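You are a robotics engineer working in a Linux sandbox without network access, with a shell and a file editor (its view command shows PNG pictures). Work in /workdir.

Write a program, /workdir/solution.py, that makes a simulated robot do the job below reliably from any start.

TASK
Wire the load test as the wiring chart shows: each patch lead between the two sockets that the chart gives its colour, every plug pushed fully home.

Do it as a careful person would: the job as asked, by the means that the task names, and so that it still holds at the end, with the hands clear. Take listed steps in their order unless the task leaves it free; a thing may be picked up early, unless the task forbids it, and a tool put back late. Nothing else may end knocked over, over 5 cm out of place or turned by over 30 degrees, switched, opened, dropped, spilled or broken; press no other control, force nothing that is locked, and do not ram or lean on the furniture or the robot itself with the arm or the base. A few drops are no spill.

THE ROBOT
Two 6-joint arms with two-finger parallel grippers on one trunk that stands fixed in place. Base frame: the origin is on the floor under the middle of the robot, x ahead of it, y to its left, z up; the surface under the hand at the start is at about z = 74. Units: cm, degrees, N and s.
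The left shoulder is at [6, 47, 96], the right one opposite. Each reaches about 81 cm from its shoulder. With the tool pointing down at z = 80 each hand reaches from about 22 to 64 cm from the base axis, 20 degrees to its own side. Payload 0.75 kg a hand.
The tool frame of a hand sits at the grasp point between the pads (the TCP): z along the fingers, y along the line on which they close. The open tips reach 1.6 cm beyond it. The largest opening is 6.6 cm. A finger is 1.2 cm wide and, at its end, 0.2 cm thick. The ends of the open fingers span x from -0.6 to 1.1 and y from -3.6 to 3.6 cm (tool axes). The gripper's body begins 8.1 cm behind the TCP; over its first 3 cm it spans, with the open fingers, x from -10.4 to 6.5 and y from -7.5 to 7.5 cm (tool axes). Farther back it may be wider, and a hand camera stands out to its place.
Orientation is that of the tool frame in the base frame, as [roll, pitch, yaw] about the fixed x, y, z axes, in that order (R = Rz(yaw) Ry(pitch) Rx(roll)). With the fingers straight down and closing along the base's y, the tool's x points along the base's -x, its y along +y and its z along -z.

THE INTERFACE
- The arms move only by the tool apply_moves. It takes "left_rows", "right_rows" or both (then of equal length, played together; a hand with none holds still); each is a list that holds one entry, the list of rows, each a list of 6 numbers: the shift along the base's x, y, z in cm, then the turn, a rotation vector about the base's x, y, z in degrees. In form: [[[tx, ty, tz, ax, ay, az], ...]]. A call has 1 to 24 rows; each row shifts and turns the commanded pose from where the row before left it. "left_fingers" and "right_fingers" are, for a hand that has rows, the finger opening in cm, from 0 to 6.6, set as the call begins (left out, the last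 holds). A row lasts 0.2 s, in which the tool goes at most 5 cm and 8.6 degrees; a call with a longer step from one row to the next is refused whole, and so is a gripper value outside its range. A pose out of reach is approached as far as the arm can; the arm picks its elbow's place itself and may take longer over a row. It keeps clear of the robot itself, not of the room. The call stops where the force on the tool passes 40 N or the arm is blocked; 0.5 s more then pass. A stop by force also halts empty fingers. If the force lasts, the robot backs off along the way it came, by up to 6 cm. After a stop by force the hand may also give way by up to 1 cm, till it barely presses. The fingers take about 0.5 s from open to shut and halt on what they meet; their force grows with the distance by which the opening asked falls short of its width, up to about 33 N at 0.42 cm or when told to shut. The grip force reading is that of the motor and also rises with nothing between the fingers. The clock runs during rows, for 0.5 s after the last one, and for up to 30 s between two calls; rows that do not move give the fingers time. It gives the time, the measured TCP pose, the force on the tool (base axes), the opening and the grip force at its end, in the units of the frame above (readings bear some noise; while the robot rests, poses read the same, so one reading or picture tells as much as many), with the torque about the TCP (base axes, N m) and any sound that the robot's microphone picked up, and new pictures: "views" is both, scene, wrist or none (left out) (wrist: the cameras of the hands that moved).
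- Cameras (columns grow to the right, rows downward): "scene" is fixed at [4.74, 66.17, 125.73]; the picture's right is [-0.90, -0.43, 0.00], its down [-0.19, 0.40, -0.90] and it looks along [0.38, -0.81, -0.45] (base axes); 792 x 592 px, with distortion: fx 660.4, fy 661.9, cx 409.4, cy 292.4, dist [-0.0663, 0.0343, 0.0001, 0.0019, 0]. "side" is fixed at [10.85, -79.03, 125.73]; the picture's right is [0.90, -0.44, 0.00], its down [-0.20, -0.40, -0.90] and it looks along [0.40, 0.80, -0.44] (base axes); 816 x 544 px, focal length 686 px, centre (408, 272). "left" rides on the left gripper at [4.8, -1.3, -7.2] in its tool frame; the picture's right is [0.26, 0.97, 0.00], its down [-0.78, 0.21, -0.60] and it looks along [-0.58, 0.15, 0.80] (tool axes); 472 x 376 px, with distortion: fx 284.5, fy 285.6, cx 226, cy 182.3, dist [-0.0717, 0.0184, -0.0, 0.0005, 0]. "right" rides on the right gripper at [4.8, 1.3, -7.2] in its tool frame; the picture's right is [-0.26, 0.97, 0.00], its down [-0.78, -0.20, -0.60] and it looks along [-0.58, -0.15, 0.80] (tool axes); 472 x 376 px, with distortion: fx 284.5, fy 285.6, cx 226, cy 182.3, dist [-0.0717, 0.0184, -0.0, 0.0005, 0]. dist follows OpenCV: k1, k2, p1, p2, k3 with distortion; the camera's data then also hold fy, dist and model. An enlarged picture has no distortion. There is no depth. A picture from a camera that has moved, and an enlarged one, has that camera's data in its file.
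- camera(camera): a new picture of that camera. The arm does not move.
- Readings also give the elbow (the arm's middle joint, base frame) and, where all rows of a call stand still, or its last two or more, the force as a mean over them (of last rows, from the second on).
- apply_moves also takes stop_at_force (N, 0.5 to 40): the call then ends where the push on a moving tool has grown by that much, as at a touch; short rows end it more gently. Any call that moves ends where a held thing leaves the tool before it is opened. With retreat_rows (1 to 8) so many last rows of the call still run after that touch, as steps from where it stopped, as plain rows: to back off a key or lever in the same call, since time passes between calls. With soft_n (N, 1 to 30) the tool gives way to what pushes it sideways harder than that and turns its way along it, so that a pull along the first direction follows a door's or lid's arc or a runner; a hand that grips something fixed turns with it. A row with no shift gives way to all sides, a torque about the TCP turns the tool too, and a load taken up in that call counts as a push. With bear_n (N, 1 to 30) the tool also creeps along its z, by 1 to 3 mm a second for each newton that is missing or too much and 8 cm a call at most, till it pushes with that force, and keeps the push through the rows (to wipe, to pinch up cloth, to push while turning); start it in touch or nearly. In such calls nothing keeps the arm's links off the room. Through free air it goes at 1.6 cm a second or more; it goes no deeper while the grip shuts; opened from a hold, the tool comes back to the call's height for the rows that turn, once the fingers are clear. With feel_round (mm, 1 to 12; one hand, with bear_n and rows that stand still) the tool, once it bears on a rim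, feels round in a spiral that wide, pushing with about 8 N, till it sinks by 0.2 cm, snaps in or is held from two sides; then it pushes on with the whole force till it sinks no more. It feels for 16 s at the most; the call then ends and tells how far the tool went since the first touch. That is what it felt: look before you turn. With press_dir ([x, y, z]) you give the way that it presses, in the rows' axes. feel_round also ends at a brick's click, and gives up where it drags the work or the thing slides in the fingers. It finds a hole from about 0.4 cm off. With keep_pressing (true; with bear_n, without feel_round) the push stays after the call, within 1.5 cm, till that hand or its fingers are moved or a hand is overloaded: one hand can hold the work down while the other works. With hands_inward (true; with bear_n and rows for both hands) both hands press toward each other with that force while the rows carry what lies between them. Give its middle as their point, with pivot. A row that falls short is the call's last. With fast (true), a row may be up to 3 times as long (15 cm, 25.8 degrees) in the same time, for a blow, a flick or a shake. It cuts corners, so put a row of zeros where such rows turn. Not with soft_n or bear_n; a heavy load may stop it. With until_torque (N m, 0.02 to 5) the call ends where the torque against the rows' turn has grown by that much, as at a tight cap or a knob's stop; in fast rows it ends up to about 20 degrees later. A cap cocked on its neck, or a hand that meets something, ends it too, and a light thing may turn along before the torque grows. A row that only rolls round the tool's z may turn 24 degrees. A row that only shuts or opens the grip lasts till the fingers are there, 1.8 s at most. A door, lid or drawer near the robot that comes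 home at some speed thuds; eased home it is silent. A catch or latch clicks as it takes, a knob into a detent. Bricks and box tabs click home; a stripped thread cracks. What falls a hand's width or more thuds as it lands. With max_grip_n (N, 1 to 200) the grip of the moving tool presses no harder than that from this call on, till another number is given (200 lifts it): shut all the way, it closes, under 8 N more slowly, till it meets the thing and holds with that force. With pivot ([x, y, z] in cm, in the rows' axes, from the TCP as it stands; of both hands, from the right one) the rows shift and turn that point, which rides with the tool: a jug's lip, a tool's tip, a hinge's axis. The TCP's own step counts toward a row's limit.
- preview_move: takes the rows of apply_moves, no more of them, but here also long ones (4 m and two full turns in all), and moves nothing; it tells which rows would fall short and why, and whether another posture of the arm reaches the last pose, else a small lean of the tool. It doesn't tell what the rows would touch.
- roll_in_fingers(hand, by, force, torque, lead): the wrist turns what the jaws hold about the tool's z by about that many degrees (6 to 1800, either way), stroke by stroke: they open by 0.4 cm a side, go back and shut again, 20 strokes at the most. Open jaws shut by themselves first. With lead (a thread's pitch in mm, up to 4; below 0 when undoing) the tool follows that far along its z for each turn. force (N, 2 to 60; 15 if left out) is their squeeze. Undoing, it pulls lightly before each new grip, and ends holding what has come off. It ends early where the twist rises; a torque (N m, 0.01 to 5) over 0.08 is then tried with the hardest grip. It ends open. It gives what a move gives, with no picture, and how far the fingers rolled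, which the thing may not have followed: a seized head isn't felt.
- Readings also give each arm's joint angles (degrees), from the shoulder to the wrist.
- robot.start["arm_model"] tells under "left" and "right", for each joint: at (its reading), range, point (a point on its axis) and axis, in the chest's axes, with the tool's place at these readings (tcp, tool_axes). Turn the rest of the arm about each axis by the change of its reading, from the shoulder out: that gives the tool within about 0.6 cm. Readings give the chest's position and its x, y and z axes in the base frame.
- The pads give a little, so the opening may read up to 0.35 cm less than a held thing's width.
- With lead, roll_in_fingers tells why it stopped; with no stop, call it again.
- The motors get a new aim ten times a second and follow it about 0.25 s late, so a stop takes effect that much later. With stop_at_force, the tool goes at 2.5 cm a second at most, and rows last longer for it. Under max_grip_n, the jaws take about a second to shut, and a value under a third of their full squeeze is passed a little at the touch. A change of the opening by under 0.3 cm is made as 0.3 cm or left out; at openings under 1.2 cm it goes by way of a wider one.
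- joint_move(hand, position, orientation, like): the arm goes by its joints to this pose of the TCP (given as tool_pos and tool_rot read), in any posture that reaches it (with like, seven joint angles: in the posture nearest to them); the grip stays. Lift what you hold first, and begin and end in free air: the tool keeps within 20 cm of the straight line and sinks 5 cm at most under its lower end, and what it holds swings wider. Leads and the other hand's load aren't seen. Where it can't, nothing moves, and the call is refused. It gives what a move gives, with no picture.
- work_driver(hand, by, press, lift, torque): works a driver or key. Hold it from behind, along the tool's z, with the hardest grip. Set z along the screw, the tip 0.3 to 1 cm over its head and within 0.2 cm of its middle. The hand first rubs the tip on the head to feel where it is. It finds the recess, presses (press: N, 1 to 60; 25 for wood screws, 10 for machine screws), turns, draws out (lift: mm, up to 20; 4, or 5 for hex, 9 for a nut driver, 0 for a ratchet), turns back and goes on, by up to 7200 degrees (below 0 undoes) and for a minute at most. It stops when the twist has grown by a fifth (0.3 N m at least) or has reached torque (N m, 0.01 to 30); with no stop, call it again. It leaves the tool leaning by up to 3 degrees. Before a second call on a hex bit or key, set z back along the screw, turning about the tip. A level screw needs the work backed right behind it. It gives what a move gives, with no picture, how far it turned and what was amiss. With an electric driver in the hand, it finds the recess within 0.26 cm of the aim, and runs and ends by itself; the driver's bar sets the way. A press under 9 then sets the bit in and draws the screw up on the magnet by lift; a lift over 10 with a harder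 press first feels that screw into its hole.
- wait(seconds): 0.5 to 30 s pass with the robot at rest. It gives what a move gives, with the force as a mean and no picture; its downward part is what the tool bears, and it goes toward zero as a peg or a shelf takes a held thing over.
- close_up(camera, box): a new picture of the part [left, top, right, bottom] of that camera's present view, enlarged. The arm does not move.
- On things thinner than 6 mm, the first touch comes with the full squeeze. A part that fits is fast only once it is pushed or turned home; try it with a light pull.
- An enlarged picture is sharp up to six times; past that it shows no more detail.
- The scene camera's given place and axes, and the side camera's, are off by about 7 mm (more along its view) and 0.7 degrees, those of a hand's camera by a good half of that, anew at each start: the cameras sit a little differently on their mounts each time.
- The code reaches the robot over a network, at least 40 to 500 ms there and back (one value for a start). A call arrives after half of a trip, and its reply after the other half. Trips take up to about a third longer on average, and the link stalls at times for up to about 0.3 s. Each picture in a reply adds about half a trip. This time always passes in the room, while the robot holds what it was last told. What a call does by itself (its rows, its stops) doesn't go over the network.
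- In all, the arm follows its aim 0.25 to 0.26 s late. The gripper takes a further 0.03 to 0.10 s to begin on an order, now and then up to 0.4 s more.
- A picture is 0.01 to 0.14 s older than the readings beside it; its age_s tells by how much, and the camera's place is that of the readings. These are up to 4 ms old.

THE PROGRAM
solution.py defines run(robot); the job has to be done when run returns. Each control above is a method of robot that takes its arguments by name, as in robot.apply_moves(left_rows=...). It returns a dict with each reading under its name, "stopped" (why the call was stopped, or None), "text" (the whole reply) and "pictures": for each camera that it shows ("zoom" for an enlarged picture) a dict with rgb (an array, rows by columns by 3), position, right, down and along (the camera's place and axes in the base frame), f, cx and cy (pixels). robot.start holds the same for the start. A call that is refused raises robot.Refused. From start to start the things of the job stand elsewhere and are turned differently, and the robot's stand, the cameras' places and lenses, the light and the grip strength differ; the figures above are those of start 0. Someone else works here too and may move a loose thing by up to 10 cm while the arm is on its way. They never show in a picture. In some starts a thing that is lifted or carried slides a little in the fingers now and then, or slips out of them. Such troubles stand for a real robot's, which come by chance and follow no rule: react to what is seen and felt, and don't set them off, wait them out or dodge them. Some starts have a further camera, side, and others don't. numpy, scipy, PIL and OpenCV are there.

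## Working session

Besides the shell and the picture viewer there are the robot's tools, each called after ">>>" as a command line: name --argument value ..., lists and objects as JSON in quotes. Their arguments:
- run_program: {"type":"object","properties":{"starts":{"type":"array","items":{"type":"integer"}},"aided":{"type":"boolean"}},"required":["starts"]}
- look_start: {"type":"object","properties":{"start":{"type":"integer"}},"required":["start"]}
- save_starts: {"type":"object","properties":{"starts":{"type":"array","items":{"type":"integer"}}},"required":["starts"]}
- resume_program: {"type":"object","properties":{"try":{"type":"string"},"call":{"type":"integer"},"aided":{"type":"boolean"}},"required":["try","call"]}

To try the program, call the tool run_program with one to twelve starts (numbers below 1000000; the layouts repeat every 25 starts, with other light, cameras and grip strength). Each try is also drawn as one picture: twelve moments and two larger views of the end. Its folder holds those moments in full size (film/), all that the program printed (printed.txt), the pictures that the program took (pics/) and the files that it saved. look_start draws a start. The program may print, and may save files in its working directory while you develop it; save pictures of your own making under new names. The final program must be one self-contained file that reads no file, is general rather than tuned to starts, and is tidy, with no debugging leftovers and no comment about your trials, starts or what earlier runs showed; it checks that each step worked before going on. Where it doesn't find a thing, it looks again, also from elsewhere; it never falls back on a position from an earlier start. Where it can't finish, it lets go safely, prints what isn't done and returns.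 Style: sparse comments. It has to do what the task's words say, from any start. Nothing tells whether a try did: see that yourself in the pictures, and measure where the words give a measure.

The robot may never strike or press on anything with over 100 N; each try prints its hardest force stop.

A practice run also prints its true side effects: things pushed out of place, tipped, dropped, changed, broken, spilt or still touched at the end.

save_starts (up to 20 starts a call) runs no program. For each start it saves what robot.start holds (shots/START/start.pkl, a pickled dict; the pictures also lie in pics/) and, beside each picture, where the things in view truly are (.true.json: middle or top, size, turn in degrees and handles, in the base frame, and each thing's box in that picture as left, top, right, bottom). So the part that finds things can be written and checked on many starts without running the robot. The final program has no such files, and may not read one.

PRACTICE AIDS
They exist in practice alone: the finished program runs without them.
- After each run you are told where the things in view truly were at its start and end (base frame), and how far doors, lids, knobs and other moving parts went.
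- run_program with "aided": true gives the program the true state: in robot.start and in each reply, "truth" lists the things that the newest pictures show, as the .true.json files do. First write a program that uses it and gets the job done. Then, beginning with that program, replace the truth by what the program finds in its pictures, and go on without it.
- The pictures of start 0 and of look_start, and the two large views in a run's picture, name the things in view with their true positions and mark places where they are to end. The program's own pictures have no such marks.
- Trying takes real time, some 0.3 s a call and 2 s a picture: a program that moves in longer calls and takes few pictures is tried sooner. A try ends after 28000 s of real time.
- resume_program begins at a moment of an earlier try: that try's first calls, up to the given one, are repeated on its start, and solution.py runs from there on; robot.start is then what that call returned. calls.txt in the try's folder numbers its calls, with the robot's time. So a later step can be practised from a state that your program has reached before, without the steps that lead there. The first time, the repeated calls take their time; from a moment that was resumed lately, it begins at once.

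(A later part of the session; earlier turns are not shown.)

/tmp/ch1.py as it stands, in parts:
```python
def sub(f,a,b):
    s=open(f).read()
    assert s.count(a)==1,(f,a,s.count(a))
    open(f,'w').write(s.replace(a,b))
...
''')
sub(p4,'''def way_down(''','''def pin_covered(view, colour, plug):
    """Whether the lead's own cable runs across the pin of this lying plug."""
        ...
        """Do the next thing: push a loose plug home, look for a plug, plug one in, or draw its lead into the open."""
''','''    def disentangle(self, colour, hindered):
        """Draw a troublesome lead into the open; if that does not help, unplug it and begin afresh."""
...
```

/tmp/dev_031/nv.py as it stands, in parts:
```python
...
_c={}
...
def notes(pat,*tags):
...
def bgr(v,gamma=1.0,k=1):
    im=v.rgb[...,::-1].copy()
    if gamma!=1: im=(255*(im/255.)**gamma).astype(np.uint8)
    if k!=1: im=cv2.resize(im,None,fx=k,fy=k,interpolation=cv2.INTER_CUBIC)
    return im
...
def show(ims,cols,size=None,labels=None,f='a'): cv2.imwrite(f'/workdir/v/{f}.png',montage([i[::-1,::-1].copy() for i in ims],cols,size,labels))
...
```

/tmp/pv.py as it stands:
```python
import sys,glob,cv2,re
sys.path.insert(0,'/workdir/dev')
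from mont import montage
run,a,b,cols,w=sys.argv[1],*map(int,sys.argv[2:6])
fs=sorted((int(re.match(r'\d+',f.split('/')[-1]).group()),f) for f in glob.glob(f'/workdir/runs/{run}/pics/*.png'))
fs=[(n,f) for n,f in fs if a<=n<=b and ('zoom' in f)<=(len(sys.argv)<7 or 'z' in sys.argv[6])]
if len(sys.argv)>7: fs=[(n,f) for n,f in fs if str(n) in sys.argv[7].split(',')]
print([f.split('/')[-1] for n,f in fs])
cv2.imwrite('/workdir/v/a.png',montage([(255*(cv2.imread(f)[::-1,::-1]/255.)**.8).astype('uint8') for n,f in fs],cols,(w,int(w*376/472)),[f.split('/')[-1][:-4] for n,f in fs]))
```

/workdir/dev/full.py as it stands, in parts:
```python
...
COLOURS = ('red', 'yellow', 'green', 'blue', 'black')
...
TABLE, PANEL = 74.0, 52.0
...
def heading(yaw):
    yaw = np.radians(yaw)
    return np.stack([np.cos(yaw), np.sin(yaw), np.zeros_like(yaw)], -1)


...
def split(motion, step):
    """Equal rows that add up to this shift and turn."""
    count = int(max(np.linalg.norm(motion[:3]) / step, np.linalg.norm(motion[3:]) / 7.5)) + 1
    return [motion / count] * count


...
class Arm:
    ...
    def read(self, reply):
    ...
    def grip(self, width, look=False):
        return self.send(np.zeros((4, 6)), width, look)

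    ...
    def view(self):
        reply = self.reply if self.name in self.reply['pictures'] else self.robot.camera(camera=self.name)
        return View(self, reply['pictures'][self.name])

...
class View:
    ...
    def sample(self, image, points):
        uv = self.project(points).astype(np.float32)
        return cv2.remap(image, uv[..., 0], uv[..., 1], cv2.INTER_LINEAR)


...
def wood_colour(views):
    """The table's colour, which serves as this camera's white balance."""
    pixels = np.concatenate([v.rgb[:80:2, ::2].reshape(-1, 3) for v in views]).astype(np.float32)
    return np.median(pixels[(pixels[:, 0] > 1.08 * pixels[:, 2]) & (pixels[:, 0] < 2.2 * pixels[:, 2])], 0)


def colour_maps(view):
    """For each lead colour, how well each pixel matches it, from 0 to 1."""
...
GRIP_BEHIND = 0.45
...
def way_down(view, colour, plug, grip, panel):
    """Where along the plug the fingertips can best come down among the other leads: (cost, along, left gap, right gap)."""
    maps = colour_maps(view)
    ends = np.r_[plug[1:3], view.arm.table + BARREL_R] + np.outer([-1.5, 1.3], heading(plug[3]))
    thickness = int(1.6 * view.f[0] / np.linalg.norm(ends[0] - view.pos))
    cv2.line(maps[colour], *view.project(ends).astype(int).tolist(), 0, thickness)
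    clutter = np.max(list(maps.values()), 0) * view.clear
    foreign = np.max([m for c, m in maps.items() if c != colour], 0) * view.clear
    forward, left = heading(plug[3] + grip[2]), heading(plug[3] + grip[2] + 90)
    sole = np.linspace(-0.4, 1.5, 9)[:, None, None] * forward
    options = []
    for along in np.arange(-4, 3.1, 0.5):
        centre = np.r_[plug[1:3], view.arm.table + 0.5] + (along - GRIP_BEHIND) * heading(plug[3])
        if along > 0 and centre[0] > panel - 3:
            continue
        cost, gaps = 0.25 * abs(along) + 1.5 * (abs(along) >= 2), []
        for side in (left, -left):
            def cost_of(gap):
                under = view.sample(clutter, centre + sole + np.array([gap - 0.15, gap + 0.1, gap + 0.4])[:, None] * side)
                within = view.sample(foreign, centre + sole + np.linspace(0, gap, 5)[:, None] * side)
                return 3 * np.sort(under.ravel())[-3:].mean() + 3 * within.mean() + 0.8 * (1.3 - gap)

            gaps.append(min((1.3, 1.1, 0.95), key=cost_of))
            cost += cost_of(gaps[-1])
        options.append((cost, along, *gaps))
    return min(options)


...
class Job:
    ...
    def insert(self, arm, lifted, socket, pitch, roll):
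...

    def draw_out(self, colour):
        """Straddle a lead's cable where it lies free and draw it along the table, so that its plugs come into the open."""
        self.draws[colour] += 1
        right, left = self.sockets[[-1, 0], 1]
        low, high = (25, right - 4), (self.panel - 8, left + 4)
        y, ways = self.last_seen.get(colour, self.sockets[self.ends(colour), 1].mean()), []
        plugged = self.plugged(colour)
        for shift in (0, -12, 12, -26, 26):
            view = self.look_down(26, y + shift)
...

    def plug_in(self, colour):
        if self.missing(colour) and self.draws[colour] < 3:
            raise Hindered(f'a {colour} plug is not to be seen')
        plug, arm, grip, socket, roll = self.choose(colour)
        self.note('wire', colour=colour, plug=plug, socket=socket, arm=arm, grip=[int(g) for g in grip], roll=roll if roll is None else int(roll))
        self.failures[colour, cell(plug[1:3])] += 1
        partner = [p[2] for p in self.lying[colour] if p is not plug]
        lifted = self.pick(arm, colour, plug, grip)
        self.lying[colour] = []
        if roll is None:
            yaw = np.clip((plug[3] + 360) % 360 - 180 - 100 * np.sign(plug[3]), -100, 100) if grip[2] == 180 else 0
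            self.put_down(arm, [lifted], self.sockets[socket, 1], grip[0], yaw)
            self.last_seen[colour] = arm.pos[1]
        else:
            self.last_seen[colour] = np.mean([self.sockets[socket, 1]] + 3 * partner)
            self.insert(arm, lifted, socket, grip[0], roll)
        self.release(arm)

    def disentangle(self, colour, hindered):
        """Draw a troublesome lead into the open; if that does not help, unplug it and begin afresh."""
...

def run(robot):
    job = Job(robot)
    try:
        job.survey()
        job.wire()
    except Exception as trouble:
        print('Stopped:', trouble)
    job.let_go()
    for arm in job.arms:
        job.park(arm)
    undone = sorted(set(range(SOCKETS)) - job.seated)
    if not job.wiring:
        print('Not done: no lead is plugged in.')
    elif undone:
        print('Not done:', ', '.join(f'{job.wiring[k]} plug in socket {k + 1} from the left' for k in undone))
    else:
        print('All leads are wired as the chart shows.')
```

View /workdir/v/a.png

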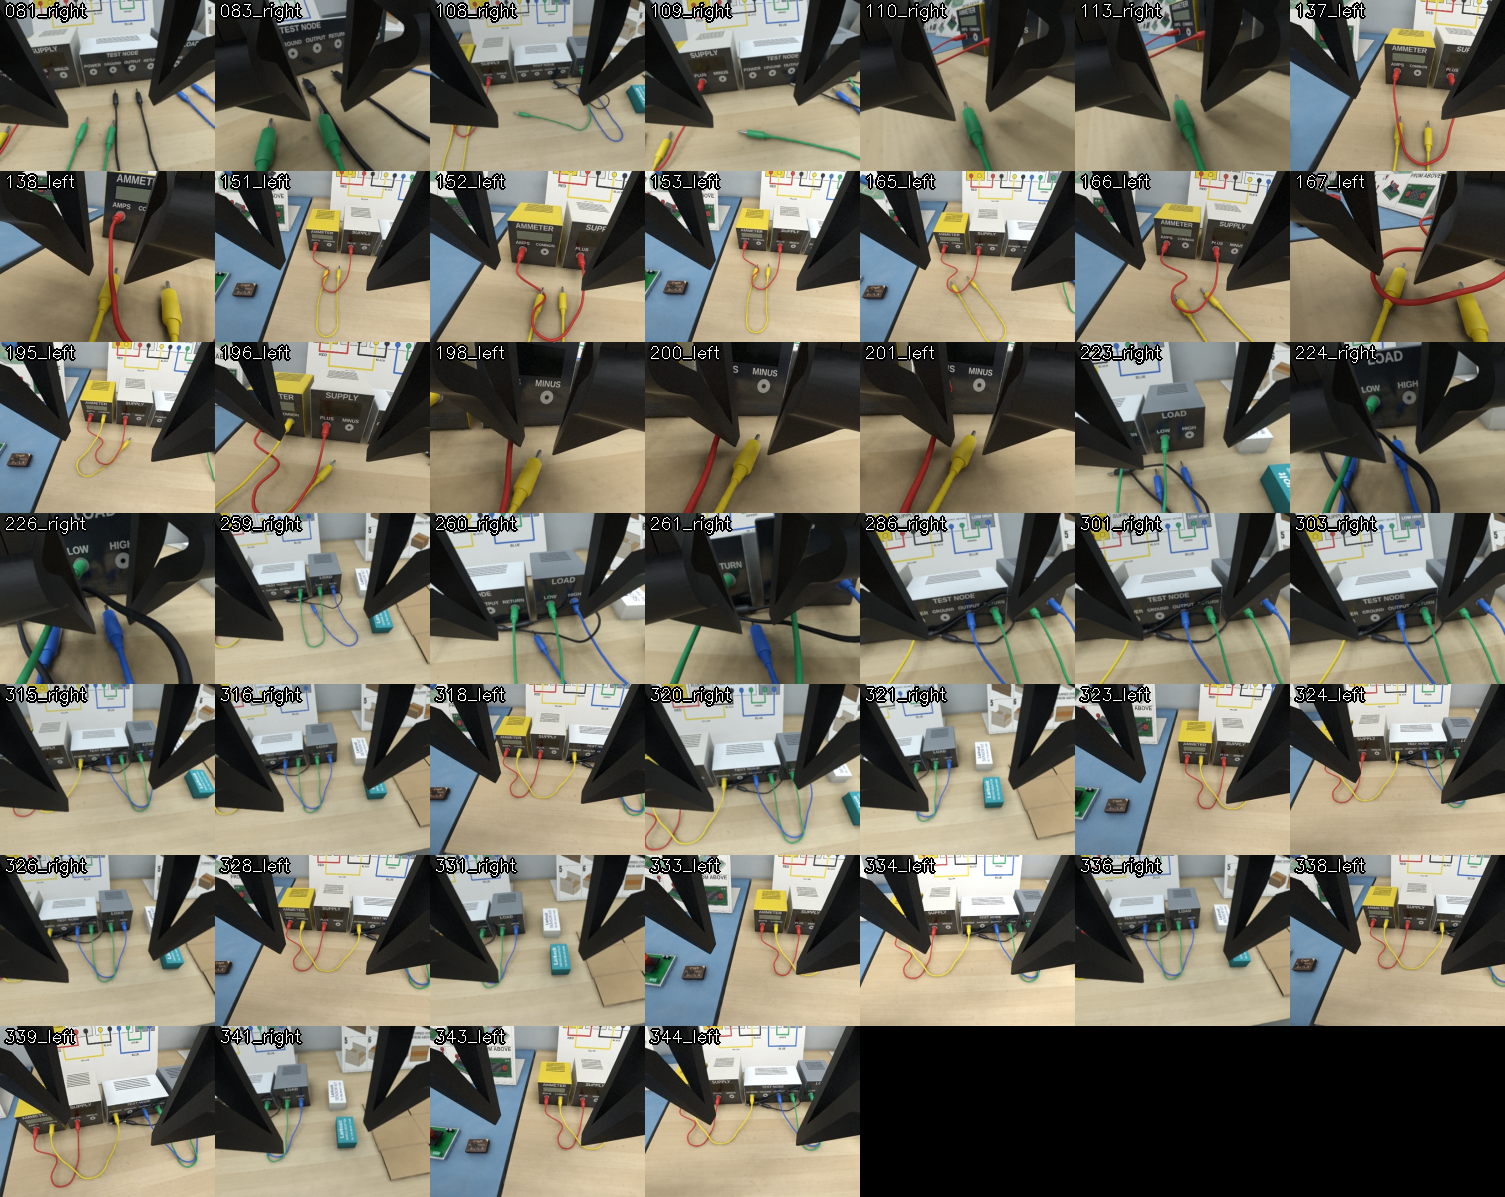

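```bash
cd /workdir && python3 /tmp/pv.py 039_start612 80 345 4 375 z 81,83,91,94,108,223,226,238,260,270,287,304
```

```text
['081_right.png', '083_right.png', '091_zoom.png', '094_zoom.png', '108_right.png', '223_right.png', '226_right.png', '238_zoom.png', '260_right.png', '270_zoom.png', '287_zoom.png', '304_zoom.png']
```

View /workdir/v/a.png

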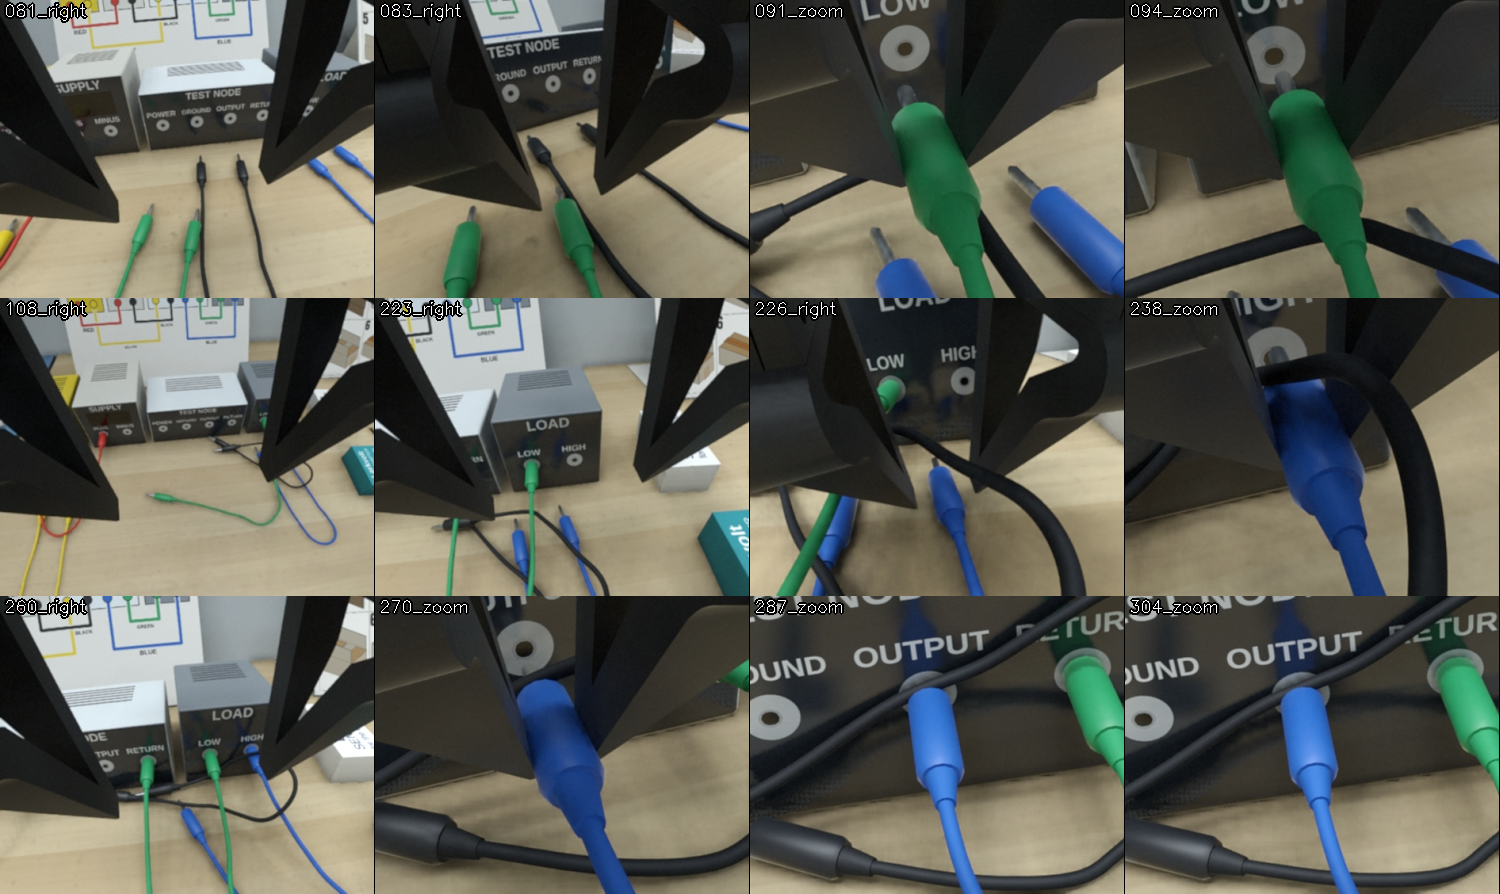

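```bash
cd /workdir && cat > /tmp/wi.py <<'E'
import sys; sys.path.insert(0,'/workdir/dev')
import nv
from nv import *
from itertools import product
from multiprocessing import Pool
def within(view,colour,plug,grip,along,gaps):
    maps=colour_maps(view); cl=np.float32(view.arm.clear)
    foreign=np.max([m for c,m in maps.items() if c!=colour],0)*cl
    forward,left=heading(plug[3]+grip[2]),heading(plug[3]+grip[2]+90)
    sole=np.linspace(-0.4,1.5,9)[:,None,None]*forward
    centre=np.r_[plug[1:3],view.arm.table+0.5]+(along-GRIP_BEHIND)*heading(plug[3])
    return max(view.sample(foreign,centre+sole+np.linspace(0,gap,9)[:,None]*side).max(1).mean() for gap,side in zip(gaps,(left,-left)))
def one(d):
    out=[]; N=notes(d)
    for i,n in enumerate(N):
        if n['tag']=='way' and N[i+1]['tag']=='hover':
            e=N[i-1]; w=N[i-2]; p=e['found'][0]
            a=within(e['view'],e['colour'],p,w['grip'],n['along'],(n['left'],n['right'])); b=within(e['view'],e['colour'],p,w['grip'],0,(n['left'],n['right']))
            res='';aim=None;hov=None
            for m in N[i+1:]:
                if m['tag']=='trouble': res+=' !'+m['text'][:26]
                if m['tag']=='pushed': res+=' P'
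                if m['tag']=='aim' and aim is None: aim=bgr(m['view'],.7)
                if m['tag'] in('hover','slid'): hov=bgr(m['view'],.7)
                if m['tag']=='grip': res+=' w%.2f'%m['arm'].width
                if m['tag']=='state': break
            out.append((a,b,n['id'],n['cost'],n['along'],res,(hov[20:300,60:410].copy(),aim) if max(a,b)>.35 else None))
    nv._c.clear(); return out
if __name__=='__main__':
    R=sorted(p.split('/')[-2] for pat in('025','029','030','031','034','038') for p in glob.glob(f'/workdir/runs/{pat}*/notes.pkl'))
    O=sum(Pool(2).map(one,R),[]); O.sort(key=lambda o:-o[0]); pickle.dump(O,open('/tmp/wi.pkl','wb'))
    print(len(O),*[np.histogram([o[k] for o in O],[0,.1,.2,.3,.4,.5,.7,1.01])[0] for k in(0,1)])
    T=[o for o in O if o[6] is not None][:20]
    for o in T: print('%.2f %.2f %s c%.1f a%.1f%s'%o[:6])
    show([i if i is not None else np.zeros((9,9,3),np.uint8) for o in T for i in o[6]],8,(188,150),[l for o in T for l in('%.2f %s'%(o[0],o[2][4:]),'')])
E
python3 /tmp/wi.py
```

```text
470 [221  49  49  39  36  40  36] [201  48  47  38  45  48  43]
1.00 1.00 029s324#188 c0.9 a0.5 w1.05 P
1.00 1.00 029s324#312 c0.8 a0.0 w1.08 !the lead is caught
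1.00 1.00 030s424#185 c0.9 a0.5 w1.05 !another lead hangs on the 
1.00 1.00 031s512#219 c1.7 a1.0 w1.04 !the pin does not find the 
1.00 0.64 031s519#376 c2.9 a1.5 w0.00 w1.05 P
1.00 1.00 031s524#171 c0.9 a0.5 w1.04 !the plug sits badly in the
1.00 1.00 038s606#97 c1.2 a1.5 w1.15 !the plug sits badly in the
0.97 0.98 025s112#15 c0.8 a0.5 w1.06 P
0.96 0.97 031s512#15 c0.8 a0.5 w1.06 P
0.95 0.95 029s324#242 c0.6 a0.0 w1.01 !the plug has slipped out o
0.94 0.94 029s320#234 c0.6 a0.0 w1.04 P
0.94 0.94 025s108#309 c0.6 a0.0 w1.06 P
0.93 0.93 029s319#275 c0.5 a0.0 w1.06 P
0.92 0.99 025s112#224 c1.4 a-1.5 w1.04 P
0.92 0.92 025s100#278 c0.6 a0.0 w1.02 P
0.92 0.92 031s519#350 c0.6 a0.0 w1.05 P
0.90 0.90 031s501#305 c0.5 a0.0 w1.04 P
0.89 0.89 029s318#250 c0.4 a0.0 w1.03 P
0.88 0.88 030s404#252 c0.5 a0.0 w1.04 P
0.87 0.89 031s508#324 c0.7 a0.5 w1.04 P
```

View /workdir/v/a.png

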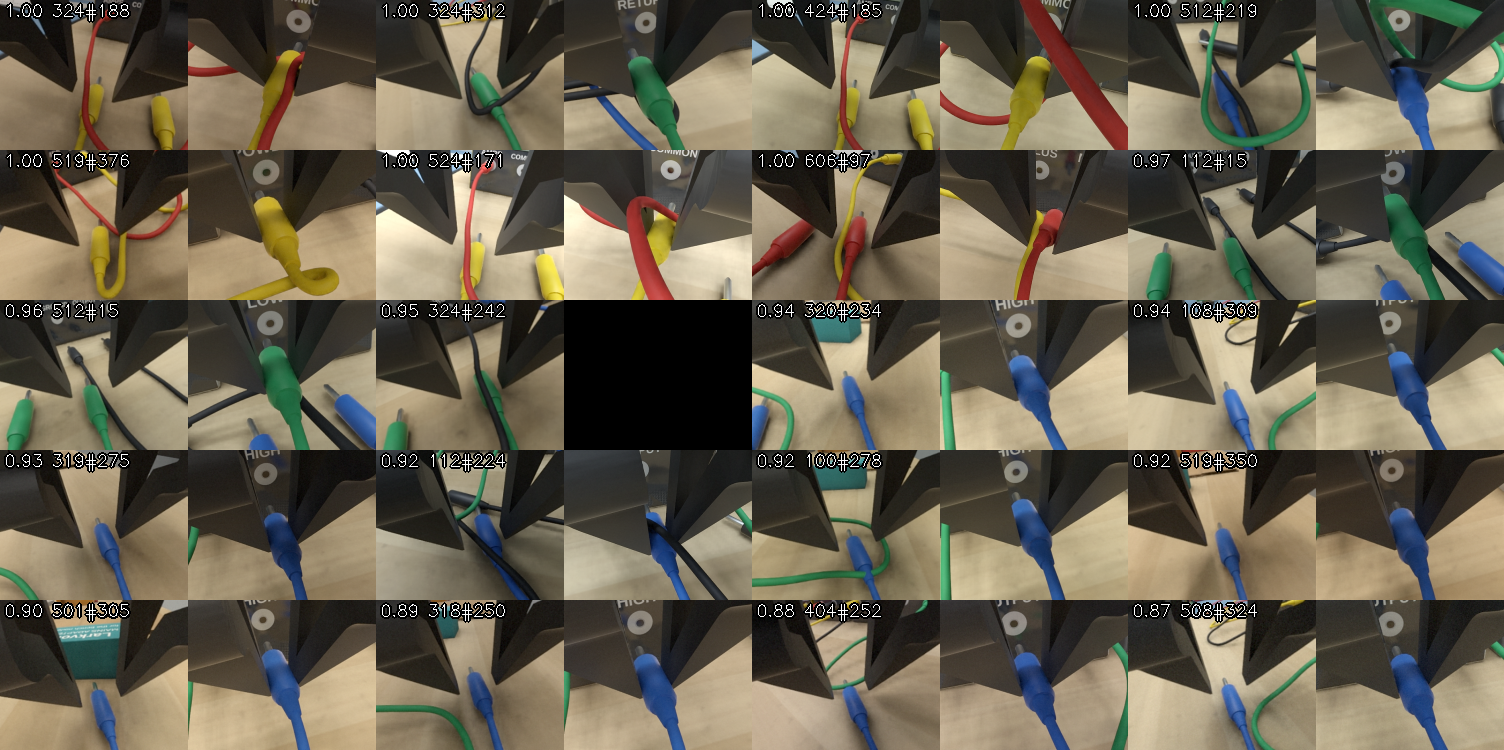

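```bash
cd /workdir && sed -i 's/    foreign=np.max/    maps["black"]=cv2.morphologyEx(maps["black"],cv2.MORPH_OPEN,np.ones((3,3),np.uint8))\n    foreign=np.max/' /tmp/wi.py && sed -i 's/T=\[o for o in O if o\[6\] is not None\]\[:20\]/T=[o for o in O if o[6] is not None][7:31]/' /tmp/wi.py && python3 /tmp/wi.py
```

```text
470 [370  43  21  11   2  10  13] [334  46  25  21  12  14  18]
0.85 0.93 025s112#15 c0.8 a0.5 w1.06 P
0.85 0.90 031s512#15 c0.8 a0.5 w1.06 P
0.84 0.84 025s108#309 c0.6 a0.0 w1.06 P
0.82 0.82 029s324#242 c0.6 a0.0 w1.01 !the plug has slipped out o
0.76 0.95 025s112#224 c1.4 a-1.5 w1.04 P
0.72 0.72 029s319#275 c0.5 a0.0 w1.06 P
0.66 0.66 031s524#239 c0.5 a0.0 !something is in the way of
0.66 0.58 031s519#330 c1.1 a1.5 !something is in the way of
0.63 0.63 030s411#251 c0.5 a0.0 w1.04 P
0.61 0.61 031s519#350 c0.6 a0.0 w1.05 P
0.60 0.60 029s320#272 c0.5 a0.0 w1.04 P
0.55 0.55 030s401#361 c0.5 a0.0 w1.06 P
0.53 0.70 029s319#134 c0.7 a1.0 !something is in the way of
0.53 0.53 025s100#152 c0.3 a0.0 w1.02 P
0.51 0.51 030s424#258 c0.5 a0.0 w0.00 w1.05 !the plug sits badly in the
0.50 0.50 031s519#200 c1.0 a0.0 w0.24 w0.24 !the yellow plug is not in 
0.44 0.44 025s100#278 c0.6 a0.0 w1.02 P
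0.43 0.43 029s322#282 c0.4 a0.0 w1.04 P
0.39 0.43 031s508#324 c0.7 a0.5 w1.04 P
0.38 0.38 029s320#234 c0.6 a0.0 w1.04 P
0.37 0.37 031s501#305 c0.5 a0.0 w1.04 P
0.36 0.36 030s411#129 c0.1 a0.0 w1.06 P
0.32 0.37 031s519#143 c0.5 a1.0 w1.05
0.31 0.52 025s111#245 c1.1 a-1.0 w1.05 P
```

View /workdir/v/a.png

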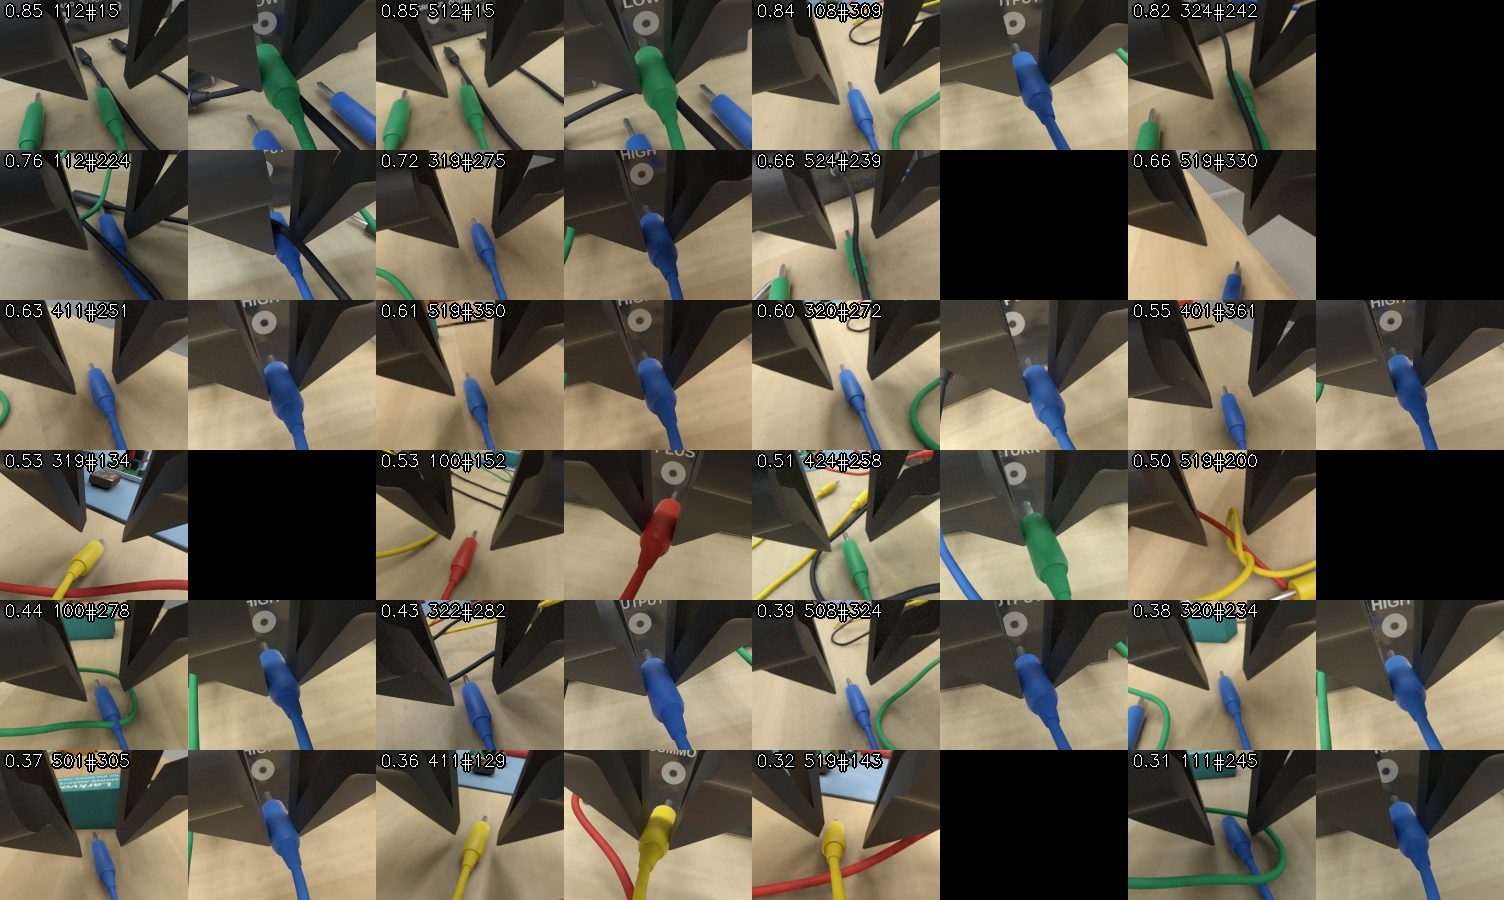

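```bash
cd /workdir && python3 - <<'E'
s=open('/tmp/wi.py').read()
s=s.replace('''    maps["black"]=cv2.morphologyEx(maps["black"],cv2.MORPH_OPEN,np.ones((3,3),np.uint8))
''','''    solid=cv2.morphologyEx((maps["black"]*cl>0.5).astype(np.uint8),cv2.MORPH_OPEN,np.ones((3,3),np.uint8))
    _,labels,boxes,_=cv2.connectedComponentsWithStats(solid)
    maps["black"]=np.float32(solid*(np.hypot(*boxes[:,2:4].T)>5*view.f[0]/(view.pos[2]-TABLE))[labels])
''').replace('[7:31]','[:26]').replace('    show(','    0 and show(')
open('/tmp/wi.py','w').write(s)
E
python3 /tmp/wi.py
```

```text
470 [457   0   1   0   1   1  10] [420   5   9   7   9   5  15]
1.00 1.00 025s112#15 c0.8 a0.5 w1.06 P
1.00 1.00 029s324#188 c0.9 a0.5 w1.05 P
1.00 1.00 029s324#242 c0.6 a0.0 w1.01 !the plug has slipped out o
1.00 1.00 029s324#312 c0.8 a0.0 w1.08 !the lead is caught
1.00 1.00 030s424#185 c0.9 a0.5 w1.05 !another lead hangs on the 
1.00 1.00 031s512#15 c0.8 a0.5 w1.06 P
1.00 1.00 031s512#219 c1.7 a1.0 w1.04 !the pin does not find the 
1.00 0.56 031s519#376 c2.9 a1.5 w0.00 w1.05 P
1.00 1.00 031s524#171 c0.9 a0.5 w1.04 !the plug sits badly in the
1.00 1.00 038s606#97 c1.2 a1.5 w1.15 !the plug sits badly in the
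0.50 0.50 031s519#200 c1.0 a0.0 w0.24 w0.24 !the yellow plug is not in 
0.44 0.44 031s524#239 c0.5 a0.0 !something is in the way of
0.28 0.50 030s406#289 c0.5 a-1.0 w1.15 P
0.04 1.00 025s109#295 c0.9 a-3.5 w1.01 !the plug sits badly in the
0.04 0.41 029s316#211 c0.3 a-1.0 w1.06 P
0.03 0.38 025s104#123 c0.4 a-1.5 w1.06 P
0.03 0.38 030s404#113 c0.4 a-1.5 w1.04 P
0.01 0.46 030s409#234 c0.7 a1.5 w1.06 P
0.00 0.56 025s109#314 c0.5 a2.0 w1.04 !the plug sits badly in the
0.00 0.42 025s109#334 c0.6 a2.5 w1.04 P
0.00 0.80 030s401#80 c2.6 a3.0 w1.06 P
0.00 0.41 025s104#261 c0.6 a1.5 w1.06 P
0.00 0.78 025s106#62 c0.8 a-2.5 w1.05 P
0.00 0.84 025s109#262 c0.9 a-3.5 w0.34 w0.28 !the black plug is not in t
0.00 0.90 025s112#123 c0.6 a-2.5 w1.04 P
0.00 0.89 025s112#146 c0.7 a-2.5 w1.04 P
```

```bash
cd /workdir && cat > /tmp/bm.py <<'E'
import sys; sys.path.insert(0,'/workdir/dev')
from nv import *
import json,types,re
def load(f):
    rgb=cv2.imread(f)[...,::-1].copy(); j=json.load(open(f[:-3]+'json'))
    return types.SimpleNamespace(rgb=rgb,pos=np.array(j['position']),axes=np.array([j['right'],j['down'],j['along']]).T,f=np.array([j['f']]*2),arm=types.SimpleNamespace())
d='runs/039_start612/pics/'
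fs=sorted((int(re.match(r'\d+',f.split('/')[-1]).group()),f) for f in glob.glob(d+'*right.png'))
wood=wood_colour([load(f) for n,f in fs if n in(13,14,15)][-2:])
gaps=[(a[0],b[0]) for a,b in zip(fs,fs[1:]) if b[0]-a[0]>7 and a[0]>340]; print(gaps)
ims=[]
for a,b in gaps[:3]:
    for n in (a,b):
        v=load(dict(fs)[n]); v.arm.wood=wood; M=colour_maps(v); col=np.max([M[c] for c in COLOURS[:4]],0)
        c=np.s_[:260,40:420]
        ims+=[v.rgb[...,::-1][c],np.uint8(255*np.dstack([M['blue'],M['green'],M['black']]))[c],np.uint8(255*M['black']*(1-cv2.dilate(col,np.ones((5,5),np.uint8))))[c]]
show(ims,6,(250,171))
E
python3 /tmp/bm.py
```

```text
[(402, 412), (423, 433), (446, 456), (467, 477), (488, 498), (506, 517), (527, 537), (546, 556), (566, 577), (587, 597), (608, 618), (764, 775), (782, 792), (1305, 1315), (1326, 1336), (1411, 1421), (1431, 1441), (1451, 1462), (1473, 1486)]
```

View /workdir/v/a.png

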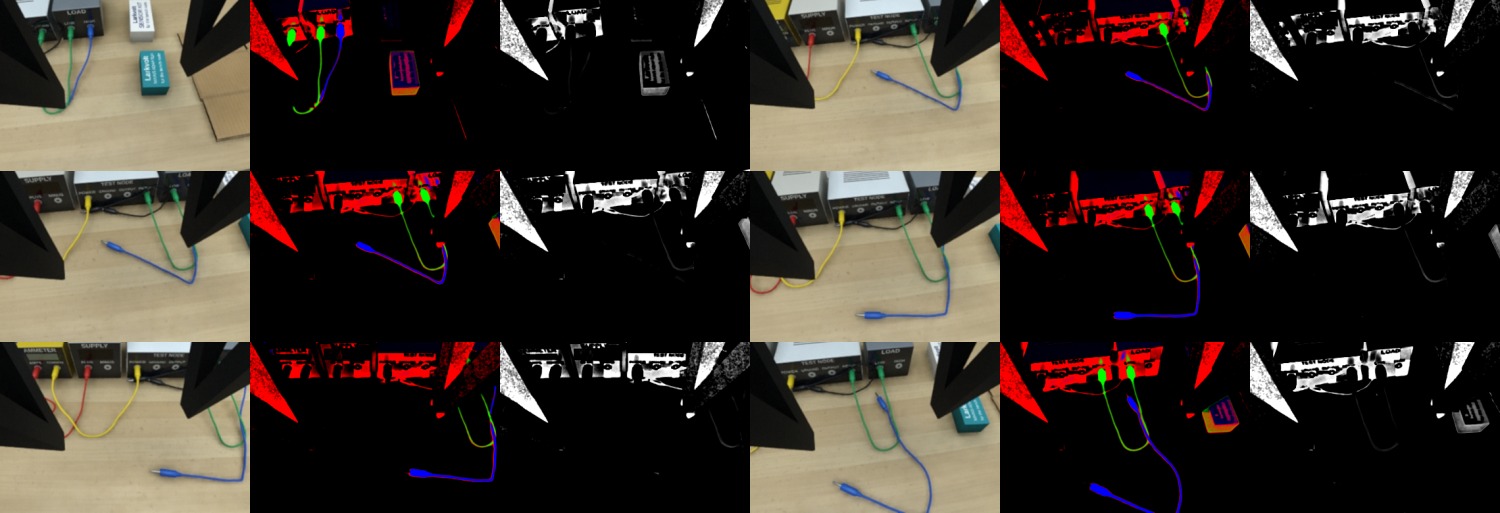

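```bash
cd /workdir && cat > /tmp/ch4.py <<'E'
exec(open('/tmp/ch1.py').read().split("sub(p3,")[0])
sub(p4,'''def way_down(''','''def long_streaks(view, likeness):
    """The parts of a colour map that are too long to be the shaded side of a plug."""
    solid = cv2.morphologyEx((likeness * view.clear > 0.5).astype(np.uint8), cv2.MORPH_OPEN, np.ones((3, 3), np.uint8))
    _, labels, boxes, _ = cv2.connectedComponentsWithStats(solid)
    return np.float32(solid * (np.hypot(*boxes[:, 2:4].T) > 5 * view.f[0] / (view.pos[2] - TABLE))[labels])


def way_down(''')
sub(p4,'''    forward, left = heading(plug[3] + grip[2]), heading(plug[3] + grip[2] + 90)
''','''    cables = np.max([long_streaks(view, m) for c, m in maps.items() if c != colour], 0)
    forward, left = heading(plug[3] + grip[2]), heading(plug[3] + grip[2] + 90)
''')
sub(p4,'''                within = view.sample(foreign, centre + sole + np.linspace(0, gap, 5)[:, None] * side)
                return 3 * np.sort(under.ravel())[-3:].mean() + 3 * within.mean() + 0.8 * (1.3 - gap)
''','''                within = centre + sole + np.linspace(0, gap, 9)[:, None] * side
                caught = 3 * view.sample(foreign, within).mean() + 2.5 * view.sample(cables, within).max(1).mean()
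                return 3 * np.sort(under.ravel())[-3:].mean() + caught + 0.8 * (1.3 - gap)
''')
sub(p4,'''    foreign = np.max([m for c, m in maps.items() if c != colour], 0)
    grid''','''    foreign = np.max([m for c, m in maps.items() if c != colour], 0)
    if colour == 'black':
        maps[colour] *= 1 - cv2.dilate(foreign, np.ones((5, 5), np.uint8))
    grid''')
s=open(p5).read()
a=s.index('    def draw_out(self'); b=s.index('    def plug_in(')
print(s[a:b]); print(s[s.index('    def disentangle('):s.index('def run(')])
E
python3 /tmp/ch4.py
```

```text
    def draw_out(self, colour):
        """Straddle a lead's cable where it lies free and draw it along the table, so that its plugs come into the open."""
        self.draws[colour] += 1
        right, left = self.sockets[[-1, 0], 1]
        low, high = (25, right - 4), (self.panel - 8, left + 4)
        y, ways = self.last_seen.get(colour, self.sockets[self.ends(colour), 1].mean()), []
        plugged = self.plugged(colour)
        for shift in (0, -12, 12, -26, 26):
            view = self.look_down(26, y + shift)
            view.clear = view.arm.clear
            for merit, place, yaw, goal in ways_to_draw(view, colour, low, high, self.sockets[plugged]):
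                for arm in self.arms:
                    poses = [(p + 1.6 * Z, attitude(yaw)) for p in (place, goal)]
                    effort = 0.2 * strain(arm, poses, self.panel) + 0.1 * arm.parked
                    ways.append((merit - effort - 0.4 * self.failures[colour, cell(place[:2])], arm, place, yaw, goal))
            merit, *way = max(ways, key=lambda way: way[0], default=[-np.inf])
            self.note('draw', view=view, merit=merit, way=way)
            if merit > 1.9 - 0.02 * abs(shift):
                break
        if merit < 0.5:
            raise Failed(f'the {colour} lead cannot be drawn out')
        arm, place, yaw, goal = way
        rot, height = attitude(yaw), touch_height(0, 0)
        self.failures[colour, cell(place[:2])] += 1
        descent = [(place + lift * Z, rot) for lift in (12, height + 4, height + 1.6)]
        self.use(arm).move(*descent, step=2.5, rest=2, fingers=2)
        if lower(arm, height) > 0.55:
            raise Failed(f'something is in the way of the {colour} lead')
        # A plugged lead runs loosely through the fingers, which end crosswise so that its free end stays on the table.
        turn = np.copysign(90, yaw if abs(yaw) > 25 else place[1] - (left + right) / 2) - yaw if plugged else 0
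        arm.grip(1 if plugged else 0)
        options = {'bear_n': 2} if plugged else {}
        for part in (0.25, 0.5, 0.75, 1):
            level = arm.pos[2] if plugged else arm.table + height + 0.8
            arm.move((np.r_[(place + part * (goal - place))[:2], level], attitude(yaw + part * turn)), step=1, **options)
            if np.hypot(*arm.force[:2]) > 14:
                arm.move((arm.pos - 1.5 * unit(goal - place), arm.rot), step=1)
                break
        self.lying[colour], self.last_seen[colour] = [], (y + goal[1]) / 2
        self.release(arm)
        if plugged:
            self.inspect(plugged)


    def disentangle(self, colour, hindered):
        """Draw a troublesome lead into the open; if that does not help, unplug it and begin afresh."""
        plugged = self.plugged(colour)
        self.stalls[colour] = self.stalls[colour] + 1 if plugged else 0
        if self.stalls[colour] >= 5:
            self.stalls[colour], self.lying[colour] = 0, []
            self.unplug(plugged[0], *self.take_hold(plugged[0]))
        elif hindered or self.failures[colour] >= 3 + 2 * self.draws[colour]:
            self.draw_out(colour)

    def step(self):
        """Do the next thing: push a loose plug home, look for a plug, or plug one in."""
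        if self.loose:
            return self.finish(min(self.loose, key=self.failures.__getitem__))
        colour = self.next_lead()
        if self.missing(colour):
            self.overlook(colour)
            if not self.missing(colour):
                return
        try:
            self.plug_in(colour)
        except Failed as trouble:
            self.note('trouble', text=str(trouble))
            print('Trying again:', trouble)
            self.failures[colour] += 0.3 if isinstance(trouble, Moved) else 1
            self.let_go()
            self.disentangle(colour, isinstance(trouble, Hindered))

    def wire(self):
        for _ in range(110):
            self.note('state', job=self)
            try:
                self.step()
                if len(self.seated) == SOCKETS:
                    for first in range(0, SOCKETS, 2):
                        self.inspect([first, first + 1])
            except Exception as trouble:
                self.note('trouble', text=repr(trouble), error=trouble)
                print('Trying again:', trouble)
                self.let_go()
            if len(self.seated) == SOCKETS:
                return
```

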